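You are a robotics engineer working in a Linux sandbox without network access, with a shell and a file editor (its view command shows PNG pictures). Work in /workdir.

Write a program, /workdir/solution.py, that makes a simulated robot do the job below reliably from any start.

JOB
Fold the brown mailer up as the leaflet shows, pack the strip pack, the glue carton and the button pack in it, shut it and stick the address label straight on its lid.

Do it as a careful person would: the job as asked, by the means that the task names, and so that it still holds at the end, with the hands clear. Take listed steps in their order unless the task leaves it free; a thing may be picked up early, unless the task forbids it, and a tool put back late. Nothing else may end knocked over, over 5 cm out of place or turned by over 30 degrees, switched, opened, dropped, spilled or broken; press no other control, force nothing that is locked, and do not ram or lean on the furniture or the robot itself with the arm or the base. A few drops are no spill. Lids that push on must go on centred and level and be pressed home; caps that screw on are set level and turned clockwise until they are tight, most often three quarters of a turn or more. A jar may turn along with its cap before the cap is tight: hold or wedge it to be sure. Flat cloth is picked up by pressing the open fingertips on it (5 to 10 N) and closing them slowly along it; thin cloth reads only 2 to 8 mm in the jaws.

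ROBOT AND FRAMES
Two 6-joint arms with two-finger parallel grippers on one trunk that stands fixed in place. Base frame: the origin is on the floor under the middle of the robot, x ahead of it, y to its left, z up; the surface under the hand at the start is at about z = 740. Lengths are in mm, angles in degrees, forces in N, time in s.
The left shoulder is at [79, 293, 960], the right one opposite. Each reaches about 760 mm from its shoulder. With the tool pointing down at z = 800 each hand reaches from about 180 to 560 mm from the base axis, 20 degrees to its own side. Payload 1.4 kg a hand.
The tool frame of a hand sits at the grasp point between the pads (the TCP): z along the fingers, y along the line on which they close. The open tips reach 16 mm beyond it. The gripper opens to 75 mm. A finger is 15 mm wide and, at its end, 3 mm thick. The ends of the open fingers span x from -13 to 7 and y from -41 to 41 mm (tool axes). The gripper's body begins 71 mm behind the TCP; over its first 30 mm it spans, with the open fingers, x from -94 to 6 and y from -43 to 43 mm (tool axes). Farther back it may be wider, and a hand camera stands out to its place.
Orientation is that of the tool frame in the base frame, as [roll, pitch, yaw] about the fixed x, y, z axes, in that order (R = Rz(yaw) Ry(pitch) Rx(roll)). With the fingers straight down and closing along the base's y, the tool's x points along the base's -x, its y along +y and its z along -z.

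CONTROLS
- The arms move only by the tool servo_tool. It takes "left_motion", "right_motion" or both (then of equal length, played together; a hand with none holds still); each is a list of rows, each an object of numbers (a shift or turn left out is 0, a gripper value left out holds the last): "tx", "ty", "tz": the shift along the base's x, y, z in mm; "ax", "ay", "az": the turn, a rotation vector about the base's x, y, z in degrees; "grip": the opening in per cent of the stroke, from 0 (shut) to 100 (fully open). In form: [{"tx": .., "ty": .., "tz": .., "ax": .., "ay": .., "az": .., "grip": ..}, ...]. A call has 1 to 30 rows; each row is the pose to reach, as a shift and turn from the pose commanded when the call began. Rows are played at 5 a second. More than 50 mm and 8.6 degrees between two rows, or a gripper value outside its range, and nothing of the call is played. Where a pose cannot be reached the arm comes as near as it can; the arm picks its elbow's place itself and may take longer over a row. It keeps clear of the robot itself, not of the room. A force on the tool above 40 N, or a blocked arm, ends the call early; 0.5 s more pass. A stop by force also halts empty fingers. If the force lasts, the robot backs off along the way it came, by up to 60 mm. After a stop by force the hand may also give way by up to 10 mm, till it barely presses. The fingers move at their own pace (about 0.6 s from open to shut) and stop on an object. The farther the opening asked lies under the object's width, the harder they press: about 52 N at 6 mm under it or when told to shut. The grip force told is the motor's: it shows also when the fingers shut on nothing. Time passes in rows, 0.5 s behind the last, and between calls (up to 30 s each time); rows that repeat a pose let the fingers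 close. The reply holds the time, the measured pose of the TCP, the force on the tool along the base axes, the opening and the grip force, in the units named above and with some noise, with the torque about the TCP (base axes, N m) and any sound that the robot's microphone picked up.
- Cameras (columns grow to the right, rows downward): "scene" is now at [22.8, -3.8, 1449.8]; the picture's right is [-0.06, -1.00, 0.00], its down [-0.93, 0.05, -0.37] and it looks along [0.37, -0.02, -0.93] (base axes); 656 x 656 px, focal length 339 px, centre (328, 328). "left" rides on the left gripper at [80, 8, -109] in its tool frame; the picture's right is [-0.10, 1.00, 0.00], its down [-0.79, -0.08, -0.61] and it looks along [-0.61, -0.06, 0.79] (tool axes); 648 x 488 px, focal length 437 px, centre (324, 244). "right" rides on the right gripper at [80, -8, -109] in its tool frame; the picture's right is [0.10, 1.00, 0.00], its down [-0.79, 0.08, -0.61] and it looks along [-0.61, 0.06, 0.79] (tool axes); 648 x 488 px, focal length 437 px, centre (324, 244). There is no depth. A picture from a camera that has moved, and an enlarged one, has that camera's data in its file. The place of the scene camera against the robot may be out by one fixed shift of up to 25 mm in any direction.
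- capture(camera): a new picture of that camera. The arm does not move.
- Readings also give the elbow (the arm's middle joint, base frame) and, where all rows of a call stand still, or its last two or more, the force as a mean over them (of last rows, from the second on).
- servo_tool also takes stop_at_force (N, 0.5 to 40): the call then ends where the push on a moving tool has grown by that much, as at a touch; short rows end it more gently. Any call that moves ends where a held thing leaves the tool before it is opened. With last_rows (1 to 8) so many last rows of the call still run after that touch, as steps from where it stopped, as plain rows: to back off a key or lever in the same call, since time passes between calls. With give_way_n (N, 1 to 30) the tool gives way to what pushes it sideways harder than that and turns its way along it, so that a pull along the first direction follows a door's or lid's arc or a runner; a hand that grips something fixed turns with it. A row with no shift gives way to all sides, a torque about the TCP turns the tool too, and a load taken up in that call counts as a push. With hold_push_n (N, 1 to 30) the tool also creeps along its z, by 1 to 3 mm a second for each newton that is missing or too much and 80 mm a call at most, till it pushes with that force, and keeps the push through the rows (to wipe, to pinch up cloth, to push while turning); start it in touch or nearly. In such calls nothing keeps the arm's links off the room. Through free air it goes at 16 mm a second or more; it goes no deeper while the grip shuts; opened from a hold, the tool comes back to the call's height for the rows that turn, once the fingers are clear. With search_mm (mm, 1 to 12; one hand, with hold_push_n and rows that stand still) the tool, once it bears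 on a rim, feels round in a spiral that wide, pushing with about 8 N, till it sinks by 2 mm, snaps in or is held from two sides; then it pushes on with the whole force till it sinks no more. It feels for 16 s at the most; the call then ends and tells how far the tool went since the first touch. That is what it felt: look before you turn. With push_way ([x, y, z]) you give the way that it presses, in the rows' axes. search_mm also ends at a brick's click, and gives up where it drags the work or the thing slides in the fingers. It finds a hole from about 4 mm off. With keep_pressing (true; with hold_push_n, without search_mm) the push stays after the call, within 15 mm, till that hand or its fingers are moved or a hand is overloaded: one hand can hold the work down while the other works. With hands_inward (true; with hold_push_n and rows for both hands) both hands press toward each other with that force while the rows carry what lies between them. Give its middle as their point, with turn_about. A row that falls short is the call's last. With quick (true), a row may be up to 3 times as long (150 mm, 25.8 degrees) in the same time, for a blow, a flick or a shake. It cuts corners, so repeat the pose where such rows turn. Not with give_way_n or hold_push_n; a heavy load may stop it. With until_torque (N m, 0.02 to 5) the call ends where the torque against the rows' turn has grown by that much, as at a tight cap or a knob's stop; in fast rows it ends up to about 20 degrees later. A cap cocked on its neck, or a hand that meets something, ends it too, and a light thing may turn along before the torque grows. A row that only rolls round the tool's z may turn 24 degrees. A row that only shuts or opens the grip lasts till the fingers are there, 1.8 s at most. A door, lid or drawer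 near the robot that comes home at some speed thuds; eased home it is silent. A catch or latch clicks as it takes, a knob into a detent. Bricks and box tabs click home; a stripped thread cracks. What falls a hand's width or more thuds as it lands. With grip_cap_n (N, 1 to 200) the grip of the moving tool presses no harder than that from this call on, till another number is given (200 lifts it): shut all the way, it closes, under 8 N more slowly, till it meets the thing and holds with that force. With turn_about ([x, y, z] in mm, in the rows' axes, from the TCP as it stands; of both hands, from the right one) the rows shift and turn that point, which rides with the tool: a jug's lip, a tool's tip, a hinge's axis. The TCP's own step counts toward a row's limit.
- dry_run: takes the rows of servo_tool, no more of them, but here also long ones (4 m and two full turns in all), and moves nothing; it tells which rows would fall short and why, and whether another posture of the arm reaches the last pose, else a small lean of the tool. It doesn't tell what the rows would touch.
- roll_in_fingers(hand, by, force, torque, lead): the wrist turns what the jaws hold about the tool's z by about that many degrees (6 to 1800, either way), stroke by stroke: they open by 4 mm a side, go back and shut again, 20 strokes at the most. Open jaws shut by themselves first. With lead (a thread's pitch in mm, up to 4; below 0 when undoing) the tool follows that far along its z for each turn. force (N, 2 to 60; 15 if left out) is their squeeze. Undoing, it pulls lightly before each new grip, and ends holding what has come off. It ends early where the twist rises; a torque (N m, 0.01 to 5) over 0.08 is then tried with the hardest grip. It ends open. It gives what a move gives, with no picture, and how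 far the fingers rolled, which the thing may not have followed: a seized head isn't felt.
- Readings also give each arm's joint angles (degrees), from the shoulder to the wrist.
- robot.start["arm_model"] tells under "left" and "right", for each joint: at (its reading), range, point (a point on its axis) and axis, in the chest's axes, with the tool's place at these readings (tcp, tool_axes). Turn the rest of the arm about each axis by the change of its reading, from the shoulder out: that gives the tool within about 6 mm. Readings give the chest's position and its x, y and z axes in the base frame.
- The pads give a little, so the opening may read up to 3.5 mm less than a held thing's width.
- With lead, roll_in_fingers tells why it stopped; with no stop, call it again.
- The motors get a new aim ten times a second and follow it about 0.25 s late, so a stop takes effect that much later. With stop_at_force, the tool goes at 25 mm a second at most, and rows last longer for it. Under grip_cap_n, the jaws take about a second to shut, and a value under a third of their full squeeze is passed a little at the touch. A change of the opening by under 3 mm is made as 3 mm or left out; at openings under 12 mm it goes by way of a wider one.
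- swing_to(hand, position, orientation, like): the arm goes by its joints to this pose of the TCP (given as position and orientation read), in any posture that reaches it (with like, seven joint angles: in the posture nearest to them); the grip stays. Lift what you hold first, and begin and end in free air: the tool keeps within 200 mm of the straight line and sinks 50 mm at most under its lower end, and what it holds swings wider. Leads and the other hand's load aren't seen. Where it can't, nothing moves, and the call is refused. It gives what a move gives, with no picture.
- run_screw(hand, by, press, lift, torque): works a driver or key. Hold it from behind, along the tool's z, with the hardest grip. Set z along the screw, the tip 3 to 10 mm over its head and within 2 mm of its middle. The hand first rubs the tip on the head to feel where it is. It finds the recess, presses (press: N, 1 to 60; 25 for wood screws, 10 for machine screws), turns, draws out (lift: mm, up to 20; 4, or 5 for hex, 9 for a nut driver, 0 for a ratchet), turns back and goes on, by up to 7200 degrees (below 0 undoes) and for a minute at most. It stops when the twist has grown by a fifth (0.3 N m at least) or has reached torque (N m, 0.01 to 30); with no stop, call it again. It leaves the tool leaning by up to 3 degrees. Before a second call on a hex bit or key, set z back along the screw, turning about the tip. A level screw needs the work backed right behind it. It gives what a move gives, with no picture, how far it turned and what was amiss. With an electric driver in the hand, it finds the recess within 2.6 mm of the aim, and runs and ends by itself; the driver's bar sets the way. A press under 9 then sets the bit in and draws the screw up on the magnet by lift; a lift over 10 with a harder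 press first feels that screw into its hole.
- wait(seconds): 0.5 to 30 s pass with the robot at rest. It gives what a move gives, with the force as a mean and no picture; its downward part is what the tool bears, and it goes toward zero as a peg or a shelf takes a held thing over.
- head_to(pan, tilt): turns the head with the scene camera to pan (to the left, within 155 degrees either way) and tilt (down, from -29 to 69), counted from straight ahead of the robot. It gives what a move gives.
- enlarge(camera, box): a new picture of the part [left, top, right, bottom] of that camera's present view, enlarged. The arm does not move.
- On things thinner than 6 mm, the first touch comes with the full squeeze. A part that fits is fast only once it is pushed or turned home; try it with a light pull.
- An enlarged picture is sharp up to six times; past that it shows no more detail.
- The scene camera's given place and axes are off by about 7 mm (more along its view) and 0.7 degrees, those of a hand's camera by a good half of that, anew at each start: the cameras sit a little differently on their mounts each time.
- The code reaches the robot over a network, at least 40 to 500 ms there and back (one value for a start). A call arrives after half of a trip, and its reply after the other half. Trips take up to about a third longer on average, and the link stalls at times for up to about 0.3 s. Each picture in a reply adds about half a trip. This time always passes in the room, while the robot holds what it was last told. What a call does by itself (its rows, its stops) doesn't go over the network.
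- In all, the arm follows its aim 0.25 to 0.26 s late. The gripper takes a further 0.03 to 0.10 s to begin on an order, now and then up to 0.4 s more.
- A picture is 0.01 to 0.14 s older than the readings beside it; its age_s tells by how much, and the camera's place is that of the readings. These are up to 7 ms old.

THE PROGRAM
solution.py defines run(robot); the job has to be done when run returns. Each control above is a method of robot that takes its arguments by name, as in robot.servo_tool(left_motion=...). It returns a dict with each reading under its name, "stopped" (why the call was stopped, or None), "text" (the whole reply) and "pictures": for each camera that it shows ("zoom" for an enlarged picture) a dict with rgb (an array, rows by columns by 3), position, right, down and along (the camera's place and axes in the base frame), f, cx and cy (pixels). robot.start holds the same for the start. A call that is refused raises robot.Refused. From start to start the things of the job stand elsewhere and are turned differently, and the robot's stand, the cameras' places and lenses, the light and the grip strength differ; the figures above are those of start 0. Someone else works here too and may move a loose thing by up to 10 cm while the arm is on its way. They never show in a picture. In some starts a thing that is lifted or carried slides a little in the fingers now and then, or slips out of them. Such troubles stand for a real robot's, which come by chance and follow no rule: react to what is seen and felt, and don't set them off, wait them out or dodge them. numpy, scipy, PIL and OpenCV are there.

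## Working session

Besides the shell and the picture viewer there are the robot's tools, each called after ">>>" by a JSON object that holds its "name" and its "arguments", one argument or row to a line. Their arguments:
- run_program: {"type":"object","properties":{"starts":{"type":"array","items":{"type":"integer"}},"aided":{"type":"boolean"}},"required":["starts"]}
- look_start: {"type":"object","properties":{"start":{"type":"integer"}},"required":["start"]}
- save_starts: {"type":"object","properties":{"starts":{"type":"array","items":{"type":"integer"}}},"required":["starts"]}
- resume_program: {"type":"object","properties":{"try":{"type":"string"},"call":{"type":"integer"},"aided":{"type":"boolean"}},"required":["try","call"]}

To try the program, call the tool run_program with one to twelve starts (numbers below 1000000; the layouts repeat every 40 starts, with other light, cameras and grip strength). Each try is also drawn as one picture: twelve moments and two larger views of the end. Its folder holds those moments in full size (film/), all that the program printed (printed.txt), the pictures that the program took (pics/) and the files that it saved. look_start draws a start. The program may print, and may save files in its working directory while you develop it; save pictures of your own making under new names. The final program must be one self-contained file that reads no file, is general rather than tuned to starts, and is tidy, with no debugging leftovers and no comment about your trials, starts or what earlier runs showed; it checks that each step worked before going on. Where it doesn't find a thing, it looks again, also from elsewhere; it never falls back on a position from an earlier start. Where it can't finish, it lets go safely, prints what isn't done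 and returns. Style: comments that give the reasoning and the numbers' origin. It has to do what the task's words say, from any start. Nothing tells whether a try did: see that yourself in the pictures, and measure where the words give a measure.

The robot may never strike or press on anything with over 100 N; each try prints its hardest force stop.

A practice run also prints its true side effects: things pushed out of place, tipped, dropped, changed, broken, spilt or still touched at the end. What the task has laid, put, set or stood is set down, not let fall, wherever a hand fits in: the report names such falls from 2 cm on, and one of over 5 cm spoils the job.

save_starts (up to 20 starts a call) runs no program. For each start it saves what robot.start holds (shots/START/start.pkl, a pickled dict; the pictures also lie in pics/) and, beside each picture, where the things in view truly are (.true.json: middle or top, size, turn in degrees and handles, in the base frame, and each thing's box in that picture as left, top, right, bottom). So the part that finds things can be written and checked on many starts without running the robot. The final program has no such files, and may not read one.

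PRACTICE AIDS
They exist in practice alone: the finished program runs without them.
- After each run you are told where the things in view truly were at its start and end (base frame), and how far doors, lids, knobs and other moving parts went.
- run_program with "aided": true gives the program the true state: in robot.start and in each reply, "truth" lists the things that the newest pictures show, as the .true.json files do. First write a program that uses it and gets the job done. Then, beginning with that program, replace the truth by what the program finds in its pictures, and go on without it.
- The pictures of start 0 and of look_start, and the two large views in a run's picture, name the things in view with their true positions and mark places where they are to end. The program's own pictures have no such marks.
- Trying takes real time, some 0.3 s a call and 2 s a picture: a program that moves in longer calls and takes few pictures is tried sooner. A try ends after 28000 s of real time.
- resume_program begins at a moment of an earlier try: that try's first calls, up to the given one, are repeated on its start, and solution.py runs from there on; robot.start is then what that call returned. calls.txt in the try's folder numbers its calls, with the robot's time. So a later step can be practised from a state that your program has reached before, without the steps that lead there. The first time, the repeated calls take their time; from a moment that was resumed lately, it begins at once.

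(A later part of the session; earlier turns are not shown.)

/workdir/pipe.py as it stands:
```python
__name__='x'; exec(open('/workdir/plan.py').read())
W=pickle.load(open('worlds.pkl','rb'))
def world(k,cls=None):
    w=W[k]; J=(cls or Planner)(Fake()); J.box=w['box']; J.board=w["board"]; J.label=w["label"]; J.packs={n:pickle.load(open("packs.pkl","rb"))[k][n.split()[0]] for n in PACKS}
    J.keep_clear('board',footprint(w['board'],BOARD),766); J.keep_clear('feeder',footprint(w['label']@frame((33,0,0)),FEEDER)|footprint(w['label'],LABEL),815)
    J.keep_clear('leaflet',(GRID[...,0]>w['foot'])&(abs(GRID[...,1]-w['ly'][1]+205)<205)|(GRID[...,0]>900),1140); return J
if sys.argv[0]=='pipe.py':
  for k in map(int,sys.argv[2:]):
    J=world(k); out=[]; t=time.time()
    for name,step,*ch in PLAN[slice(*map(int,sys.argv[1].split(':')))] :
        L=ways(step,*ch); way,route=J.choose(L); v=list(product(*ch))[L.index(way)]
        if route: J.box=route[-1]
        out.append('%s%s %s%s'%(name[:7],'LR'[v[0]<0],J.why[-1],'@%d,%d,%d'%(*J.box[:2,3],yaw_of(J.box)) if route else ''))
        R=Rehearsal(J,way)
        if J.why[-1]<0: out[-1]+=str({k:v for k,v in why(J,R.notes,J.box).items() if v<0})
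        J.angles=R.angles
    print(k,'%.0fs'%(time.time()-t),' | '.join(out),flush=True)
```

```bash
cd /workdir && cat src/d_track.py src/f_pack.py
```

```text
# ---------------------------------------------------------------- following the mailer's shape

def edge_model():
    """Points along every panel's edges with their outward normals and their panel's number, and
    each panel's bounding lines (a x + b y + c < 0 inside)."""
    samples, bounds = [], []
    for k, (*_, outline) in enumerate(PANELS.values()):
        points, normals = along_edges(outline, 8)
        samples.append(np.c_[at_height(points, CARD / 2), at_height(normals, 0), np.full(len(points), k)])
        bounds.append(np.resize(np.c_[outward(outline), -np.sum(outward(outline) * outline, 1)], (10, 3)))
    samples = np.vstack(samples)
    return samples[:, :3], samples[:, 3:6], samples[:, 6].astype(int), np.array(bounds, 'f')


def hangs_on(name, other):
    return name is not None and (name == other or hangs_on(PANELS[name][0], other))


EDGE_POINTS, EDGE_NORMALS, OWNERS, BOUNDS = edge_model()
CREASES = ['tilt', *list(PANELS)[1:]]
CARRIED = np.array([[name == 'tilt' or hangs_on(panel, name) for name in CREASES] for panel in PANELS])[OWNERS]


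def shapes(angles, name):
    """The mailer's shapes with one crease at all angles."""
    if name == 'back':
        # The blank rests either on its floor or on its lid.
        return [{**angles, name: a, 'tilt': tilt} for a in range(0, 125, 4) for tilt in {0, a * (a < 30)}]
    if name[0] == 'top':
        # The two creases of the narrow top cannot be told apart.
        return [{**angles, name: a * 0.45, ('inner', name[1]): a * 0.55} for a in range(0, 190, 5)]
    if name == 'lid' and angles.get('tuck', 0) > 25:
        return [{**angles, name: a, 'tuck': tuck} for a in range(-12, 96, 4) for tuck in (50, 70, 90)]
    return [{**angles, name: a} for a in range(-12, 125, 4)]


class Sighting:
    """Fits the mailer's pose and the angles of its creases to one picture of the scene camera."""

    def __init__(self, picture, card, obstacles, fixed):
        self.picture, self.eye, self.fixed = picture, picture.pose[:3, 3], fixed
        red, green, blue = np.moveaxis(picture.rgb / np.float32(card), 2, 0)
        # In light and in shade the card's blue is about as strong as its red, on this scale;
        # that of the table and of white paper is 1.5 to 1.7 times as strong.
        self.tint = np.clip((1.33 * red - blue) / (0.12 * red + 0.01), -1, 1)
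        brown = picture.from_above(self.tint * (picture.clear > 0.99), TABLE)
        # The board is brown too, and so are the drawings on the leaflet.
        brown = np.where(obstacles['leaflet'][0] < 8, np.minimum(brown, 0.3), brown)
        self.brown = np.where(obstacles['board'][0] < 20, np.minimum(brown, 0), brown).astype('f')
        self.red, light = red.copy(), np.log(red + green + 0.15)
        dx, dy = cv2.Sobel(light, -1, 1, 0), cv2.Sobel(light, -1, 0, 1)
        self.grain = cv2.GaussianBlur(np.dstack([dx * dx, 2 * dx * dy, dy * dy]), (0, 0), 1.0)

    def shadow(self, box, angles):
        """The cells of GRID that the mailer hides."""
        cells = np.zeros(GRID.shape[:2], 'f')
        for name, pose in panel_frames(box, angles).items():
            corners = self.picture.behind(carry(pose, at_height(PANELS[name][3], CARD / 2)))
            cv2.fillConvexPoly(cells, np.round(8 * (corners[:, :2] - GRID[0, 0]) / CELL)[:, ::-1].astype('i4'), 1, shift=3)
        return cells

    def edges(self, box, angles):
        """The edges that the camera should see: which of the model's points, where they are, the
        direction across them, the length that each stands for, whether they outline the whole, and
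        how far their panel's visible face looks upward."""
        frames = np.array(list(panel_frames(box, angles).values()))
        spin = frames[OWNERS, :3, :3]
        points = np.einsum('pij,pj->pi', spin, EDGE_POINTS) + frames[OWNERS, :3, 3]
        normals, faces = np.einsum('pij,pj->pi', spin, EDGE_NORMALS), spin[:, :, 2]
        rays = points - self.eye
        across = np.cross(rays, np.cross(normals, faces))
        length = norm(across, axis=1) / norm(rays, axis=1)
        across *= (np.sign(np.sum(across * normals, 1)) / norm(across, axis=1))[:, None]
        # Both edges of a panel that is seen edge-on fall on one line in the picture.
        length *= np.minimum(0.5 + 4 * np.abs(np.sum(faces * rays, 1)) / norm(rays, axis=1), 1)
        points += across * CARD / 2 * np.abs(np.sum(across * faces, 1))[:, None]
        # Where a ray that just misses the edge meets each panel, 1 being the edge's own distance.
        eyes = inv(frames)[:, :3] @ np.r_[self.eye, 1] - (0, 0, CARD / 2)
        local = ((points + across - self.eye) @ frames[:, :3, :3]).transpose(0, 2, 1).astype('f')
        far = np.float32(-eyes[:, 2:]) / local[:, 2]
        met = np.float32(eyes[..., None]) + far[:, None] * local
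        met[:, 2] = 1
        far[((BOUNDS @ met).max(1) > 0.5) | (far < 0)] = np.inf
        behind = (far.min(0) - 1) * norm(rays, axis=1)
        # A crease that is nearly flat hardly shows.
        bent = np.abs(np.sum(faces * frames[far.argmin(0), :3, 2], 1)) < cos(30)
        seen = (behind > -5) & (bent | (behind > 8)) & (self.picture.read(self.picture.clear, self.picture.project(points)) > 0.99)
        upward = -faces[:, 2] * np.sign(np.sum(faces * rays, 1))
        return seen, points[seen], across[seen], length[seen], np.isinf(behind[seen]), upward[seen]

    def strength(self, points, across, offsets):
        """How strongly the brightness changes across the edges, at these offsets from them."""
        pixels = self.picture.project(points[:, None] + np.array(offsets)[:, None] * across[:, None])
        way = self.picture.project(points + across) - self.picture.project(points)
        dx, dy = (way / norm(way, axis=1)[:, None]).T
        return np.sqrt(np.abs(np.einsum('pok,kp->po', self.picture.read(self.grain, pixels), [dx * dx, dx * dy, dy * dy])))

    def covers(self, box, angles):
        return np.vdot(self.shadow(box, angles), self.brown)

    def score(self, box, angles):
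        """In cells of brown that are covered; an edge that shows counts like a strip 6 mm wide."""
        _, points, across, length, _, upward = self.edges(box, angles)
        shows = np.clip(self.strength(points, across, (-1.5, 0, 1.5)).max(1) / 0.25 - 1, -1, 1)
        # The light comes from above: a face that looks up is not dark, nor one that looks down bright.
        red = self.picture.read(self.red, self.picture.project(points - 5 * across))
        shows -= (upward > 0.5) & (red < 0.5) | (upward < -0.2) & (red > 0.7)
        return self.covers(box, angles) + 3 * shows @ length

    def place(self, box, angles, reach):
        """The pose, within reach mm, at which the mailer's outline fits best."""
        best = (-np.inf, box)
        for yaw in span(-reach / 5, reach / 5, 4):
            turned = box @ flat(0, 0, yaw, 0)
            room = int(reach / CELL)
            fit = cv2.matchTemplate(np.pad(self.brown, room), self.shadow(turned, angles), cv2.TM_CCORR)
            if fit.max() > best[0]:
                # What stands high seems to move farther than it does.
                shift = 0.85 * CELL * (np.array(np.unravel_index(fit.argmax(), fit.shape)) - room)
                best = (fit.max(), frame((*shift, 0)) @ turned)
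        return best[1]

    def refine(self, box, angles, loose, reaches):
        """Move the model's edges on to the nearest ones in the picture, sought within ever
        shorter reaches. Only the loose creases are expected to have changed much."""
        believed = now = np.array([angles.get(name, 0) for name in CREASES], float)
        trust = np.array([0.02 if name in loose else 5 if name in self.fixed else 0.4 for name in CREASES])
        for reach in reaches:
            angles = dict(zip(CREASES, now))
            seen, points, across, length, outline, _ = self.edges(box, angles)
            offsets = np.linspace(-reach, reach, 41)
            pixels = self.picture.project(points[:, None] + offsets[:, None] * across[:, None])
            tint = self.picture.read(self.tint, pixels)
            # An outline has card on its inner side and none on the outer.
            parted = (2 * np.cumsum(tint, 1) - tint.sum(1, keepdims=True)) / 41
            worth = np.minimum(self.strength(points, across, offsets), 0.9)
            worth *= np.where(outline[:, None], np.clip(parted + 0.3, 0, 1), reach < 7) * (1 - 0.4 * np.abs(offsets) / reach)
            off, weight = offsets[worth.argmax(1)], length * np.clip(worth.max(1) / 0.3 - 0.5, 0, 1) * (0.4 + 0.6 * outline)
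            frames = panel_frames(box, angles)
            slopes = [across[:, 0], across[:, 1], np.radians(np.cross(points - box[:3, 3], across)[:, 2])]
            for k, name in enumerate(CREASES):
                pose, sense = (box, -1) if name == 'tilt' else (frames[name], 1)
                _, point, axis, _ = PANELS['back' if name == 'tilt' else name]
                lever = np.cross(points - carry(pose, (*point, CARD / 2)), across)
                slopes.append(np.radians(lever @ pose[:3, :2] @ axis) * sense * CARRIED[seen, k])
            slopes, change = np.array(slopes).T, np.zeros(len(slopes))
            prior = np.r_[0.1, 0.1, 0.3, trust * (1 + reach / 4)]
            for _ in range(4):
                weights = weight / (1 + ((off - slopes @ change) / (reach / 3)) ** 2)
                change = np.linalg.solve(slopes.T * weights @ slopes + np.diag(prior),
                                         slopes.T * weights @ off + prior * np.r_[0, 0, 0, believed - now])
            box, now = frame((*change[:2], 0)) @ box @ flat(0, 0, change[2], 0), now + change[3:]
            now[0] = np.clip(now[0], 0, 30)
        return box, dict(zip(CREASES, now))

    def misfit(self, box, angles):
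        """The share of a band along the outline that is wrongly brown, or wrongly not."""
        cells = self.shadow(box, angles)
        depth = distance_transform_edt(cells) - distance_transform_edt(1 - cells)
        band = (np.abs(depth) > 1.5) & (np.abs(depth) < 5)
        return np.mean((self.brown * np.sign(depth))[band] < -0.4) + max(0, 0.5 - np.mean(self.brown[band] != 0))

    def search(self, box, guesses, loose, doubtful, reach):
        """Start from the best of the guessed shapes, then try each loose crease at all angles.
        Doubtful creases are changed only where that clearly mends the outline."""
        def best(fits):
            return max(fits, key=lambda fit: self.score(*fit))

        fit = best(self.refine(self.place(box, angles, reach), angles, loose, (20, 12, 6, 4)) for angles in guesses)
        for _ in range(3):
            before = self.score(*fit)
            for name in loose:
                shape = best((fit[0], shape) for shape in shapes(fit[1], name))
                fit = best([fit, self.refine(*shape, loose, (6, 4))])
            for _ in doubtful[:2]:
                name, shape = max(((name, shape) for name in doubtful for shape in shapes(fit[1], name)[::2]),
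                                  key=lambda pair: self.covers(fit[0], pair[1]))
                if self.covers(fit[0], shape) > self.covers(*fit) + 25:
                    fit = self.refine(fit[0], shape, [*loose, name], (12, 6, 4))
            if self.score(*fit) < before + 20:
                break
            fit = best([fit, self.refine(*fit, loose, (15, 8, 5))])
        return self.refine(*fit, loose, (4, 3, 2))


class Watcher(Eyes):

    locked = ()     # the sides whose tabs have clicked home
    seen = {}       # the creases' angles at the last look

    def look(self, *creases):
        """Find the mailer's pose and shape anew; the named creases are those just worked on."""
        fixed = [name for name in CREASES[1:] if name[-1] in self.locked and name[0] != 'wing'
                 or name in ('front', 'back') and len(self.locked) == 2
                 or self.angles.get('lid', 0) > 84 and not creases]
        free = [name for name in CREASES[1:] if name not in fixed and name[0] != 'inner']
        fixed += [name for name in free if abs(self.angles.get(name, 0)) < 3 and 'ear' not in name[0]]
        # Work on its ears pushes the front wall about, and its edge lies against card.
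        loose = [name for name in free if name in creases or name == 'front' and self.angles.get(name, 0) > 50]
        guesses = [self.angles, self.seen][:1 + bool(creases)]
        guesses = [{**angles, 'tilt': tilt} for angles in guesses
                   for tilt in {0, angles.get('back', 0) * (3 < angles.get('back', 0) < 30)}]
        corners = np.vstack([carry(pose, at_height(PANELS[name][3], 0)) for angles in guesses
                             for name, pose in panel_frames(self.box, angles).items()])
        fits = []
        for reach, doubtful in ((50, []), (130, free), (260, free)):
            picture = self.picture(around=corners + at_height(rectangle(2 * reach, 2 * reach), 0)[:, None])
            sighting = Sighting(picture, self.cards[None], self.obstacles, fixed)
            fit = sighting.search(self.box, guesses, loose, doubtful, reach)
            fits.append((sighting.misfit(*fit), *fit))
            if fits[-1][0] < 0.012 * len(fits):
                break
        misfit, box, angles = min(fits, key=lambda fit: fit[0])
        self.expect(misfit < 0.1, 'the mailer is not to be made out')
        self.box, self.angles, self.seen, self.misfit = box, angles, dict(angles), [fit[0] for fit in fits]


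# ---------------------------------------------------------------- packing and labelling

PACK_HEIGHT = 16
# Length and width; the place in the box (u, v) and the way the hand's camera faces there.
PACKS = {'strip pack': (125, 36, (31, 0), 90), 'glue carton': (92, 30, (-11, 27), 90),
         'button pack': (56, 42, (-22, -52), 180)}
LABEL_PLACE = flat(1, -20, 0, LID_TOP)      # as the leaflet has it, beside the print on the lid


def pack_colour(name, rgb):
    """Where a picture, scaled so that the card is 1, 1, 1, has this pack's colour."""
    red, green, blue = np.moveaxis(rgb + 0.05, 2, 0)
    mask = {'strip pack': (blue > 1) & (blue > 1.22 * red) & (blue < 1.75 * red),
            'glue carton': (blue > 1.75 * red) & (blue > 0.55),
            'button pack': (green > 1.6 * blue) & (red > 0.7)}[name]
    return mask.astype('f')


def over(yaw, tilt, roll):
    """The hand with its fingertips at the origin and its camera toward yaw, tilted about the
    jaws' length and rolled about the line on which they close."""
    return frame(axes=turn((0, 0, yaw)) @ turn((tilt, 0, 0)) @ turn((0, roll, 0))) @ tool((0, 0, 0), (0, 0, -1), (1, 0, 0))


def hovering(grasp):
    """From here the hand's camera sees all of what it is to take."""
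    return grasp @ frame((22, 0, -95))


class Packer(Folder):

    stuck = LABEL_PLACE     # where on the mailer the label is

    def spot_pack(self, name, picture, near, reach):
        """Look for a pack in this picture, and note where it lies."""
        outline, z = rectangle(*PACKS[name][:2]), near[2, 3]
        mask = pack_colour(name, picture.rgb / self.cards[picture.camera])
        for _ in range(2):
            # Closing takes away the print on the pack. Some of its sides show too.
            colour = cv2.morphologyEx(picture.from_above(mask, z + PACK_HEIGHT * 0.85), cv2.MORPH_CLOSE, np.ones((3, 3)))
            score = (2 * colour - 1) * picture.from_above(picture.clear, z + PACK_HEIGHT)
            score[(self.obstacles['leaflet'][0] < 10) | (self.obstacles['feeder'][0] < 30)] = -1
            pose, fit = match(score, [outline], range(0, 180, 3), near, reach, 8)
            z = (BOARD_TOP if on_map(self.obstacles['board'][0], pose[:2, 3]) == 0 else
                 TABLE + CARD * np.all(np.abs(carry(inv(self.box), pose[:3, 3])[:2]) < (FLOOR_U, FLOOR_V)))
        # At least half of the pack must show.
        inside = footprint(pose, outline)
        found = fit > 0.35 and np.mean(score[inside] > 0) > 0.5
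        if found:
            self.packs[name] = raised(pose, z - TABLE)
        return found

    def search_pack(self, name):
        for move in (self.step_aside, self.park):
            move(*SIDES)
            if self.spot_pack(name, self.picture(), flat(480, 250, 0, BOARD_TOP), 460):
                return
        raise Failed(f'the {name} is nowhere to be seen')

    def packed(self, name):
        """Whether the pack lies on the box's floor, clear of where wings and tuck flap come down."""
        room = carry(self.box, [(u, v, z) for u, v in rectangle(190, 270) for z in (0, 80)])
        if not self.spot_pack(name, self.picture(around=room), raised(self.box, CARD), 110):
            return False
        u, v, _ = carry(inv(self.box) @ self.packs[name], at_height(rectangle(*PACKS[name][:2]), 0)).T
        print('   packed',name,np.array([u.min(),u.max(),v.min(),v.max()])); told(self,name)
        return u.min() > -60 and u.max() < 72 and np.abs(v).max() < 84

    def grasp(self, name):
        """The best way for the left hand to take a pack: the pack's frame turned to the hand's
        camera, its length and width in that frame, and the hand's tilt and roll."""
        arm, size = self.arms[LEFT], PACKS[name][:2]
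        options = np.array(list(product(range(0, 360, 90 if size[0] < 60 else 180), range(-16, 17, 8), range(-15, 46, 5))))
        poses = np.array([self.packs[name] @ over(*option) for option in options])
        gap = size[0 if size[0] < 60 else 1] + 19
        spare = np.full(len(options), 25.0)
        for there in (raised(poses, 8), hovering(poses)):
            postures, miss = arm.solve(there)
            room = self.room(LEFT, postures, gap)
            centres, radii = arm.balls(postures, gap)
            others = [(slab_distance(pose, rectangle(*PACKS[other][:2]), PACK_HEIGHT, centres) - radii).min(1) + 15
                      for other, pose in self.packs.items() if other != name]
            spare = np.min([spare, arm.slack(postures, miss), room['plate'] - 18, room['leaflet'], room['feeder'],
                            room['mailer'] + 15, *others], 0)
        yaw, tilt, roll = options.T
        # An upright hand grips deepest; the jaws have little to spare across a pack's length.
        best = np.argmax(spare - np.abs(tilt) / 2 - np.abs(roll - 18) / 5 - 6 * (yaw % 180 > 0))
        self.expect(spare[best] > -10, f'the {name} is out of reach')
        return (self.packs[name] @ flat(0, 0, yaw[best], 0), size[::-1 if yaw[best] % 180 else 1], tilt[best], roll[best])

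    def pick(self, name):
        """Take a pack by its sides and lift it; the arm's load then has its corners."""
        for _ in range(4):
            lying, (length, width), tilt, roll = self.grasp(name)
            gap, believed = min(width + 30, 75), self.packs[name]
            self.travel(LEFT, hovering(lying @ over(0, tilt, roll)), gap)
            self.stay(LEFT, rows=2)
            if not self.spot_pack(name, self.picture(LEFT), believed, 120):
                self.search_pack(name)
            elif norm((self.packs[name] - believed)[:3, 3]) < 25 and abs(sin(yaw_of(inv(believed) @ self.packs[name]))) < 0.25:
                break
        else:
            raise Failed(f'the {name} does not lie where it was seen')
        found = inv(lying) @ self.packs[name]
        lying = lying @ flat(*found[:2, 3], (yaw_of(found) + 45) % 90 - 45, found[2, 3])
        # The lower fingertip rests on the ground, and the hand sinks as the jaws close.
        grip = lying @ over(0, tilt, roll)
        self.line(LEFT, raised(grip, 45), 16)
        self.line(LEFT, raised(grip, 30), 6); tell(self,'over pack',LEFT)
        grip = self.settle(LEFT) @ grip
        self.line(LEFT, raised(grip, abs(sin(tilt)) * width / 2 - 3), 8); tell(self,'at pack',LEFT)
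        self.squeeze(LEFT, 40, 7); tell(self,'gripped %.1f'%self.gap(LEFT),LEFT)
        self.expect(abs(self.gap(LEFT) - width) < 7, f'the {name} is not between the fingers')
        along = carry(inv(lying) @ self.actual(LEFT), (2, 0, TIP))[0]
        corners = [(x - along, y, z) for x, y in rectangle(length, width) for z in (0, PACK_HEIGHT)]
        self.arms[LEFT].load = carry(inv(over(0, 0, roll)), corners)
        self.line(LEFT, raised(grip, 40), 8); tell(self,'lifted %.1f %.0fN'%(self.gap(LEFT),self.reading['left_grasp_force']),LEFT)
        self.line(LEFT, raised(grip, 100) if lying[2, 3] < BOARD_TOP else backed(raised(grip, 40), 50)); tell(self,'lifted %.1f %.0fN'%(self.gap(LEFT),self.reading['left_grasp_force']),LEFT)

    def holds_pack(self):
        if self.gap(LEFT) < 10:
            self.arms[LEFT].load = NOTHING
        return len(self.arms[LEFT].load) > 0

    def set_down(self, side, place, hand):
        """Lower the load on to this place until it or a fingertip touches, and let go."""
        arm, width = self.arms[side], self.gap(side)
        points = carry(hand, [*arm.load, (2, width / 2, TIP), (2, -width / 2, TIP)])
        pose = place @ frame((*-points[:8, :2].mean(0), -points[:, 2].min())) @ hand
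        self.travel(side, raised(pose, 100), 0); tell(self,'above %.1f'%self.gap(side),side)
        self.expect(self.holds_pack(), 'the pack has slipped out of the fingers')
        self.line(side, raised(pose, 45), 12)
        self.line(side, raised(pose, 30), 6); tell(self,'low %.1f'%self.gap(side),side)
        pose = self.settle(side) @ pose
        self.line(side, raised(pose, -3), 6); tell(self,'down %.1f'%self.gap(side),side)
        self.expect(self.actual(side)[2, 3] < pose[2, 3] + 22, 'the pack has caught on something')
        arm.load = NOTHING
        self.stay(side, gap=self.gap(side) + 9, rows=3)
        self.line(side, raised(pose, 95), 12); tell(self,'off',side)

    def put_in(self, name, tilt, roll):
        """The hand leans away from the nearest wall."""
        *_, (u, v), yaw = PACKS[name]
        if not self.holds_pack():
            self.pick(name)
        self.set_down(LEFT, self.box @ frame((u, v, CARD)), over(yaw, tilt, roll))

    def whiteness(self, picture):
        """1 on the label and -1 on the dark feeder, with the label's print taken out."""
        size = int(9 * picture.focal / norm(picture.pose[:3, 3] - self.label[:3, 3])) | 1
        blue = cv2.morphologyEx(picture.rgb[..., 2], cv2.MORPH_CLOSE, np.ones((size, size)))
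        return np.clip(3 * blue / self.cards[picture.camera][2] - 3.3, -1, 1)

    def spot_label(self, picture, z, near=None, reach=np.inf):
        """The label's pose at this height as the picture shows it, or None."""
        white = self.whiteness(picture)
        score = picture.from_above(white, z) * picture.from_above(picture.clear, z)
        start, fit = match(score, [LABEL], range(-90, 90, 4), near, reach, 8)
        if fit < 0.5:
            return None
        pose = start = raised(start, z - TABLE)
        points, normals = (at_height(part, 0) for part in along_edges(LABEL, 3))
        for reach in (8, 4):
            pixels, across, steep = picture.steps(white, carry(pose, points), normals @ pose[:3, :3].T, reach)

            def misses(change):
                off = picture.project(carry(start @ flat(*change, 0), points)) - pixels
                return np.r_[np.sum(off * across, 1)[steep > 0.3], change / 5]

            pose = start @ flat(*least_squares(misses, np.zeros(3), loss='cauchy').x, 0)
        return pose

    def take_label(self):
        """Pinch the end that hangs over the feeder's edge, and peel the label off upward."""
        def grip():
            return self.label @ tool((-37, 0, 0), lean(0, 45), OUTWARD)

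        for _ in range(4):
            self.travel(RIGHT, raised(backed(grip(), 50), 45), 34)
            self.stay(RIGHT, rows=2)
            seen = self.spot_label(self.picture(RIGHT), FEEDER_TOP, self.label, 120)
            if seen is None:
                self.step_aside(RIGHT)
                self.find_label(self.picture())
                continue
            moved = rows_needed(seen, self.label, 25, 15) > 1
            self.note_label(seen)
            if not moved:
                break
        else:
            raise Failed('the label was not found on its feeder')
        self.line(RIGHT, backed(grip(), 35), 10)
        self.settle(RIGHT); tell(self,'before',RIGHT)
        self.line(RIGHT, frame((self.pose(RIGHT) - self.actual(RIGHT))[:3, 3]) @ grip(), 6); tell(self,'at label',RIGHT)
        self.squeeze(RIGHT, 200); tell(self,'gripped %.2f'%self.gap(RIGHT),RIGHT)
        # It hangs on along the fingers.
        self.arms[RIGHT].load = at_height(rectangle(62, 20), TIP + 75)
        self.line(RIGHT, raised(grip(), 30), 4)
        self.line(RIGHT, raised(grip(), 110), 12); tell(self,'lifted',RIGHT)

    def lay_label(self):
        """The hanging end touches the lid first and sticks. The held end is lowered about it,
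        and the opened fingers are drawn out from under it."""
        place = self.box @ LABEL_PLACE

        def at(a):
            radius = 81 + a / 11
            return place @ tool((43 - radius * cos(a), 0, radius * sin(a)), lean(0, 48), OUTWARD)

        if not len(self.arms[RIGHT].load):
            self.take_label()
        self.travel(RIGHT, raised(at(55), 45), 0)
        self.line(RIGHT, raised(at(55), 25), 8)
        self.settle(RIGHT); tell(self,'above',RIGHT)
        self.line(RIGHT, at(55), 5); tell(self,'touch',RIGHT)
        self.follow(RIGHT, [at(a) for a in span(55, 7, 4)]); tell(self,'low',RIGHT)
        self.stay(RIGHT, gap=12, rows=3)
        self.arms[RIGHT].load = NOTHING
        self.line(RIGHT, frame(place[:3, :3] @ (-30, 0, 4)) @ at(7), 4); tell(self,'out',RIGHT)
        self.line(RIGHT, raised(self.pose(RIGHT), 40))

    def press_label(self, s, forward):
        """Both fingertips press it on, row by row from the end that stuck first."""
        def at(u, height=0):
            return self.box @ self.stuck @ tool((u, 0, height), lean(0, forward), TO_ROBOT)

        self.travel(s, at(42, 40), 36)
        for u in span(42, -42, 17):
            self.line(s, at(u, 12), 10)
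            self.line(s, at(u), 6, force=(0, 0, -6)); tell(self,'pressed',s)
            self.line(s, at(u, 12), 10)
        self.line(s, at(-42, 60))
```

```bash
cd /workdir && cat dev/r2.py; ls runs | tail -20; cat tl.py; nproc; free -m; ls runs/102_start52
```

```text
def rub(job,s,sideways,held,push=10,fwd=8,follow=.6,edge=26,top=46,lift=1.5,step=2.5):
    self=job; radius, gap = FLOOR_U + 139, 60
    def at(a, out=0):
        point = (FLOOR_U - radius * cos(a) - out, edge, radius * sin(a))
        return pad(point, lean(sideways, ramp(a,(0,8),(42,-17),(58,-15))), OUTWARD, gap, (1, 0, 0))
    def force(a, push, lift):
        return push * np.array([cos(a), -(edge + held) / 245, -sin(a)]) + lift * np.array([sin(a), 0, cos(a)])
    def st():
        M,ang,d=truth_state(self.reading['truth']); P=mirrored(s,inv(self.box)@self.actual(s)); tip=min(carry(P,[(2,-30,16),(2,30,16)]),key=lambda p:p[0])
        b,f=ang.get('back',0),ang.get('front',0); return tip,133*sin(b)+72.5*sin(b+f),b,f,np.degrees(np.arctan2(P[0,2],-P[2,2]))
    self.reach(s, raised(at(0, 10), 25), gap)
    self.slide(s, raised(at(0, 9), 8), 6)
    self.settle(s)
    self.slide(s, at(0, 9), 4, force=(0, 0, -3)); print('down',st()[0])
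    self.stroke(s, [at(0)] * 5, force=[force(0, p, l) for p,l in ((2,-3), (4,-3), (6,-3),(8,-2),(push,-1))]); t0=st()[0]; out='push %s:'%t0
    for arc in np.array_split(span(0, top, step)[1:],int(top/5)):
        self.stroke(s, [at(a) for a in arc], force=[force(a, push, min(a / 8, lift)) for a in arc])
        tip,z,b,f,th=st(); out+=' %.0f>%.0f+%.0f(z%.1f v%.0f th%.0f)'%(arc[-1],b,f,tip[2]-t0[2]-z,tip[1]-t0[1],th)
    print(out)
    self.stroke(s,[at(a) for a in span(top,20,4)],force=(3,0,0))
    self.slide(s, at(20, 15), 12); self.slide(s, raised(at(20, 15), 30), 10)
def trial(robot):
    job=back(robot,'092_start66'); s=-1
    job.hold(-s, 116, -5, lean(40, 0), TO_ROBOT, 15)
    rub(job,s,18,-5,top=60,push=10.5); job.let_go(-s); job.park(*SIDES); job.look("back"); print("x",TELL[-1],job.true["angles"]["back"]); print([l for l in TELL if '!!' in l])
092_start60
092_start64
092_start66
093_start66
094_start66
095_start66
096_start66
097_start66
098_start66
099_start66
100_start66
101_start66
102_start40
102_start41
102_start43
102_start47
102_start52
102_start60
102_start64
102_start66
import sys,glob
# tl.py RUN_startS [t0 t1]: summary lines, or all lines between two times
import re
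L=open(glob.glob('/workdir/runs/%s/tell.txt'%sys.argv[1])[0]).read().split('\n')
if len(sys.argv)==2: print('\n'.join(l[:150] for l in L if not re.match(r'\d|   spots|   leg|  !!',l)))
else:
    t=0
    for l in L:
        m=re.match(r'[ =!]*(\d+)',l); t=int(m[1]) if m else t
        if int(sys.argv[2])<=t<=int(sys.argv[3]): print(l[:140])
2
               total        used        free      shared  buff/cache   available
Mem:            3984         269        3812          13          53        3714
Swap:              0           0           0
calls.txt
film
film.png
looks.pks
pics
printed.txt
solution.py
states.pkl
tell.txt
```

```bash
cd /workdir && for s in 40 41 43 47 52 60 64 66; do echo "$s $(grep cpu runs/102_start$s/printed.txt) calls $(wc -l < runs/102_start$s/calls.txt) $(tail -1 runs/102_start$s/calls.txt | cut -c1-60)"; done; python3 tl.py 102_start66; python3 tl.py 102_start66 90 260
```

```text
40 cpu 118 mem 209 calls 141 141 399.1 s enlarge
41 cpu 147 mem 208 calls 184 184 481.3 s enlarge
43 cpu 207 mem 227 calls 252 252 665.7 s enlarge
47 cpu 220 mem 211 calls 262 262 755.6 s enlarge
52 cpu 323 mem 210 calls 501 501 1289.5 s enlarge
60 cpu 147 mem 208 calls 183 183 491.4 s enlarge
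64 cpu 183 mem 228 calls 189 189 542.0 s enlarge
66 cpu 310 mem 221 calls 517 517 1262.8 s enlarge
   calibrated 144.7 [0.6 1.7 4.7]
   145 [401. -24.   8.]   
   233 [402.   2.  -0.]   
== 232.7 Folding back (-1, 19, -5) (18, 18)
   269 [402.   2.  -0.] back=1  
== 268.6 Folding back (-1, 19, 10) (17,)
   312 [403.   2.  -0.] tilt=11 back=13  
== 312.0 Folding front (1, (10, -28), 0) (17,)
   358 [402.   2.  -0.] front=23  
   410 [365.  -2.   5.]   
   435 [365.  -2.   5.]   
   461 [365.  -2.   5.]   
== 461.4 Folding back (1, (10, -28), 20, 4) (-6, 8)
Folding back: the left arm cannot reach its work
    505.6  [[1, 0, 0, 0, 1, 0], [0, -1, 1, 0, 1, 0], [1, 2, 1], [8, 1, -1]] []
   519 [312. -16. -16.] tilt=0 back=74 tuck=3 Lbe=-1 Rbe=-3  mis[216.   1.]
   564 [377. -21.  -9.] back=70  
== 564.5 Folding front (-1, (10, 75), 72) (-30, 17)
   618 [383. -24.  -6.] front=70  
== 617.7 Folding ('back ear', 1) (1, 'back') (8,)
   658 [383. -25.  -6.] back=61 Lbe=83  
== 657.8 Folding ('front ear', 1) (1, 'front') (8,)
   700 [383. -25.  -6.] front=59 Lfe=89  
   shift (1, (55, 42)) 26
   726 [471.  12.  -7.] front=68 back=66  
   shift (-1, (45, 15)) 122
   749 [486.  34. -10.]   
== 748.8 Folding ('back ear', -1) (-1, 'back') (-29, 18)
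   790 [486.  34. -10.] back=61 Rbe=81  
== 790.3 Folding ('front ear', -1) (-1, 'front') (19,)
   835 [486.  34. -10.] front=59 Rfe=85  
   shift (1, (45, 15)) 102
   874 [491.  21.  18.] front=69  
   shift (1, (45, 15)) 116
   898 [481.   7.  23.]   
== 897.5 Rolling a side wall (1, (55, 42), 20) (-99, 8)
   956 [478.   7.  22.] front=87 Lout=41 Ltop=31 Linn=-1  
   1040 [480.  13.  22.] front=68 back=75 Lout=51 Ltop=46 Linn=59  
== 1040.5 Rolling a side wall (1, (55, 42), 8) (17,)
   1135 [471.   7.   5.] back=67 Lout=10 Ltop=74 Linn=99  Lfe:90/77 
   shift (1, (55, 42)) 53
   1188 [372. -54. -11.] Ltop=69  
== 1188.4 Rolling a side wall (1, (55, 42), 8) (-11, 7)
   1246 [363. -53. -11.] front=89 Lout=8 Ltop=39 Linn=48  
Rolling a side wall: the side wall has not risen
    1245.9  [[-1, -1, -2, 3, -1, -2], [0, 4, 3, 7, 7, 0], [0, -3, -4], [0, -4, 23]] []
While backing away: an arm was stopped on its way
   1263 [368. -52. -13.] front=72 Lout=14 Ltop=38 Linn=46  Rfe:78/65 
FAILED Failed('Rolling a side wall did not work') [2279, 2137, 2105, 429]
   145 [401. -24.   8.]   
   spots [ -30.   150.     2.8  -30.  -150.     2.8] 29
   233 [402.   2.  -0.]   
   leg [400.9   5.7  -0. ] [402.3   2.2  -0.2]
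== 232.7 Folding back (-1, 19, -5) (18, 18)
241 hold [-2.4 -2.2  1.5] F23 box[404.1   0.    0.    0. ]
248 down [-6.  -6.7 -1.6] F21
249 push [-11.5  -8.1  -2.5] F18
255 up [11.8 -2.1 -3. ] F18 box[405.2   0.    0.    0. ]
256 off  F18
```

```bash
cd /workdir && cat tb.py; cat rp.py; cat smoke2.py; cat mk.sh; python3 tl.py 102_start66 461 520; python3 tl.py 102_start52 | head -30
```

```text
exec(open('/workdir/pipe.py').read())
def tab(step,angles,*choices,**k):
    J=Planner(Fake()); J.angles=angles
    for v in product(*choices):
        print(v); table(J,Rehearsal(J,lambda r:step(r,*v)).notes,**dict(dict(xs=range(320,481,40)),**k))
__name__='x'; import sys; exec(open('/workdir/pipe.py').read())
def at(run,t):
    J=back(Fake(),run,t); J.actual=J.pose; J.gap=lambda s:3; J.look=lambda *a:None; return J
__name__='x'; import sys; exec(open('/workdir/pipe.py').read())
for k in map(int,sys.argv[1:]):
    J=world(k,Job); J.actual=J.pose; J.reading=dict(J.reading); J.gap=lambda s:3; t=time.time()
    J.park(1,-1)
    try: J.fold(); J.close()
    except Failed as e: print('FAILED',e)
    print(k,time.time()-t)
cd /workdir; cat src/[a-w]_*.py src/x_dev.py dev/$1.py > solution.py
   461 [365.  -2.   5.]   
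   leg [362.2   1.8   7.6] [365.2  -1.6   5. ]
== 461.4 Folding back (1, (10, -28), 20, 4) (-6, 8)
472 hold [-6.  -2.  -4.5] F24 box[367.4  -4.    5.1   0. ]
480 under [2.8 4.3 4.5] F24 lid=-1
485 up [-7.   3.1 -6.8] F24 Lwin=5 back=98 lid=4
487 pinched 2.1 [ 4.1  2.6 -1.4] F24 back=94
500 up [ 4.4 -2.1  5.2] box[355.3  -9.7   0.8   0. ] Lwin=-13
504 taken [ -0.6  -6.4 -10.4] Rbe=-3 back=137 Lbe=-3 lid=3
Folding back: the left arm cannot reach its work
    505.6  [[1, 0, 0, 0, 1, 0], [0, -1, 1, 0, 1, 0], [1, 2, 1], [8, 1, -1]] []
   519 [312. -16. -16.] tilt=0 back=74 tuck=3 Lbe=-1 Rbe=-3  mis[216.   1.]
   spots [ -30.   150.     2.8    0.  -150.     2.8] 24
   calibrated 146.8 [0.7 1.7 3.5]
   147 [322. 113.  13.]   
Folding back: an arm was stopped on its way
    229.2 stopped in row 12 (left hand): the force on the tool passed its limit at 40 [[0, 4, -2, -20, -1, -2], [1, 1, 4, 7, -2, 2], [1, -1, 2], [0, 0
   246 [338.  97.   0.] back=2  
   291 [360. 101.  -6.]   
   323 [361. 101.  -7.]   
   355 [363. 100.  -9.]   
== 354.6 Folding back (-1, 19, 10) (-22, 6)
   391 [362. 100.  -9.] tilt=8 back=10  
   440 [369. 193.  -0.]   Lfe:8/0 
== 439.6 Folding front (-1, (10, -28), 0) (-21, 15)
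   477 [368. 192.  -0.] front=21  
   532 [371. 138.  -0.]   
== 531.9 Folding back (-1, (15, -45), 0, 4) (-206, -1)
   601 [281. 121.   1.] tilt=0 front=29 back=72  
Folding front: an arm was stopped on its way
    634.1 stopped in row 15 (left hand): the force on the tool passed its limit at 40 [[-1, 4, -2, -18, 0, -4], [-2, 4, 0, -6, 4, -2], [2, -1, 2], [5,
   651 [356. 129.   3.] front=22 back=66  
   688 [382. 133.   3.]   
== 688.2 Folding front (1, (10, 75), 72) (0, 16)
   736 [400. 138.  -5.] front=41  
   775 [374. 139.  -3.]   
== 775.4 Folding front (-1, (10, 75), 72) (25, 21)
   822 [376. 138.  -2.] front=71  
== 821.5 Folding ('back ear', 1) (1, 'back') (13,)
   862 [376. 138.  -2.] back=55 Lbe=81  
== 862.2 Folding ('front ear', 1) (1, 'front') (23,)
   903 [377. 138.  -2.] front=59 Lfe=84  
   shift (-1, (30, 0)) 21
```

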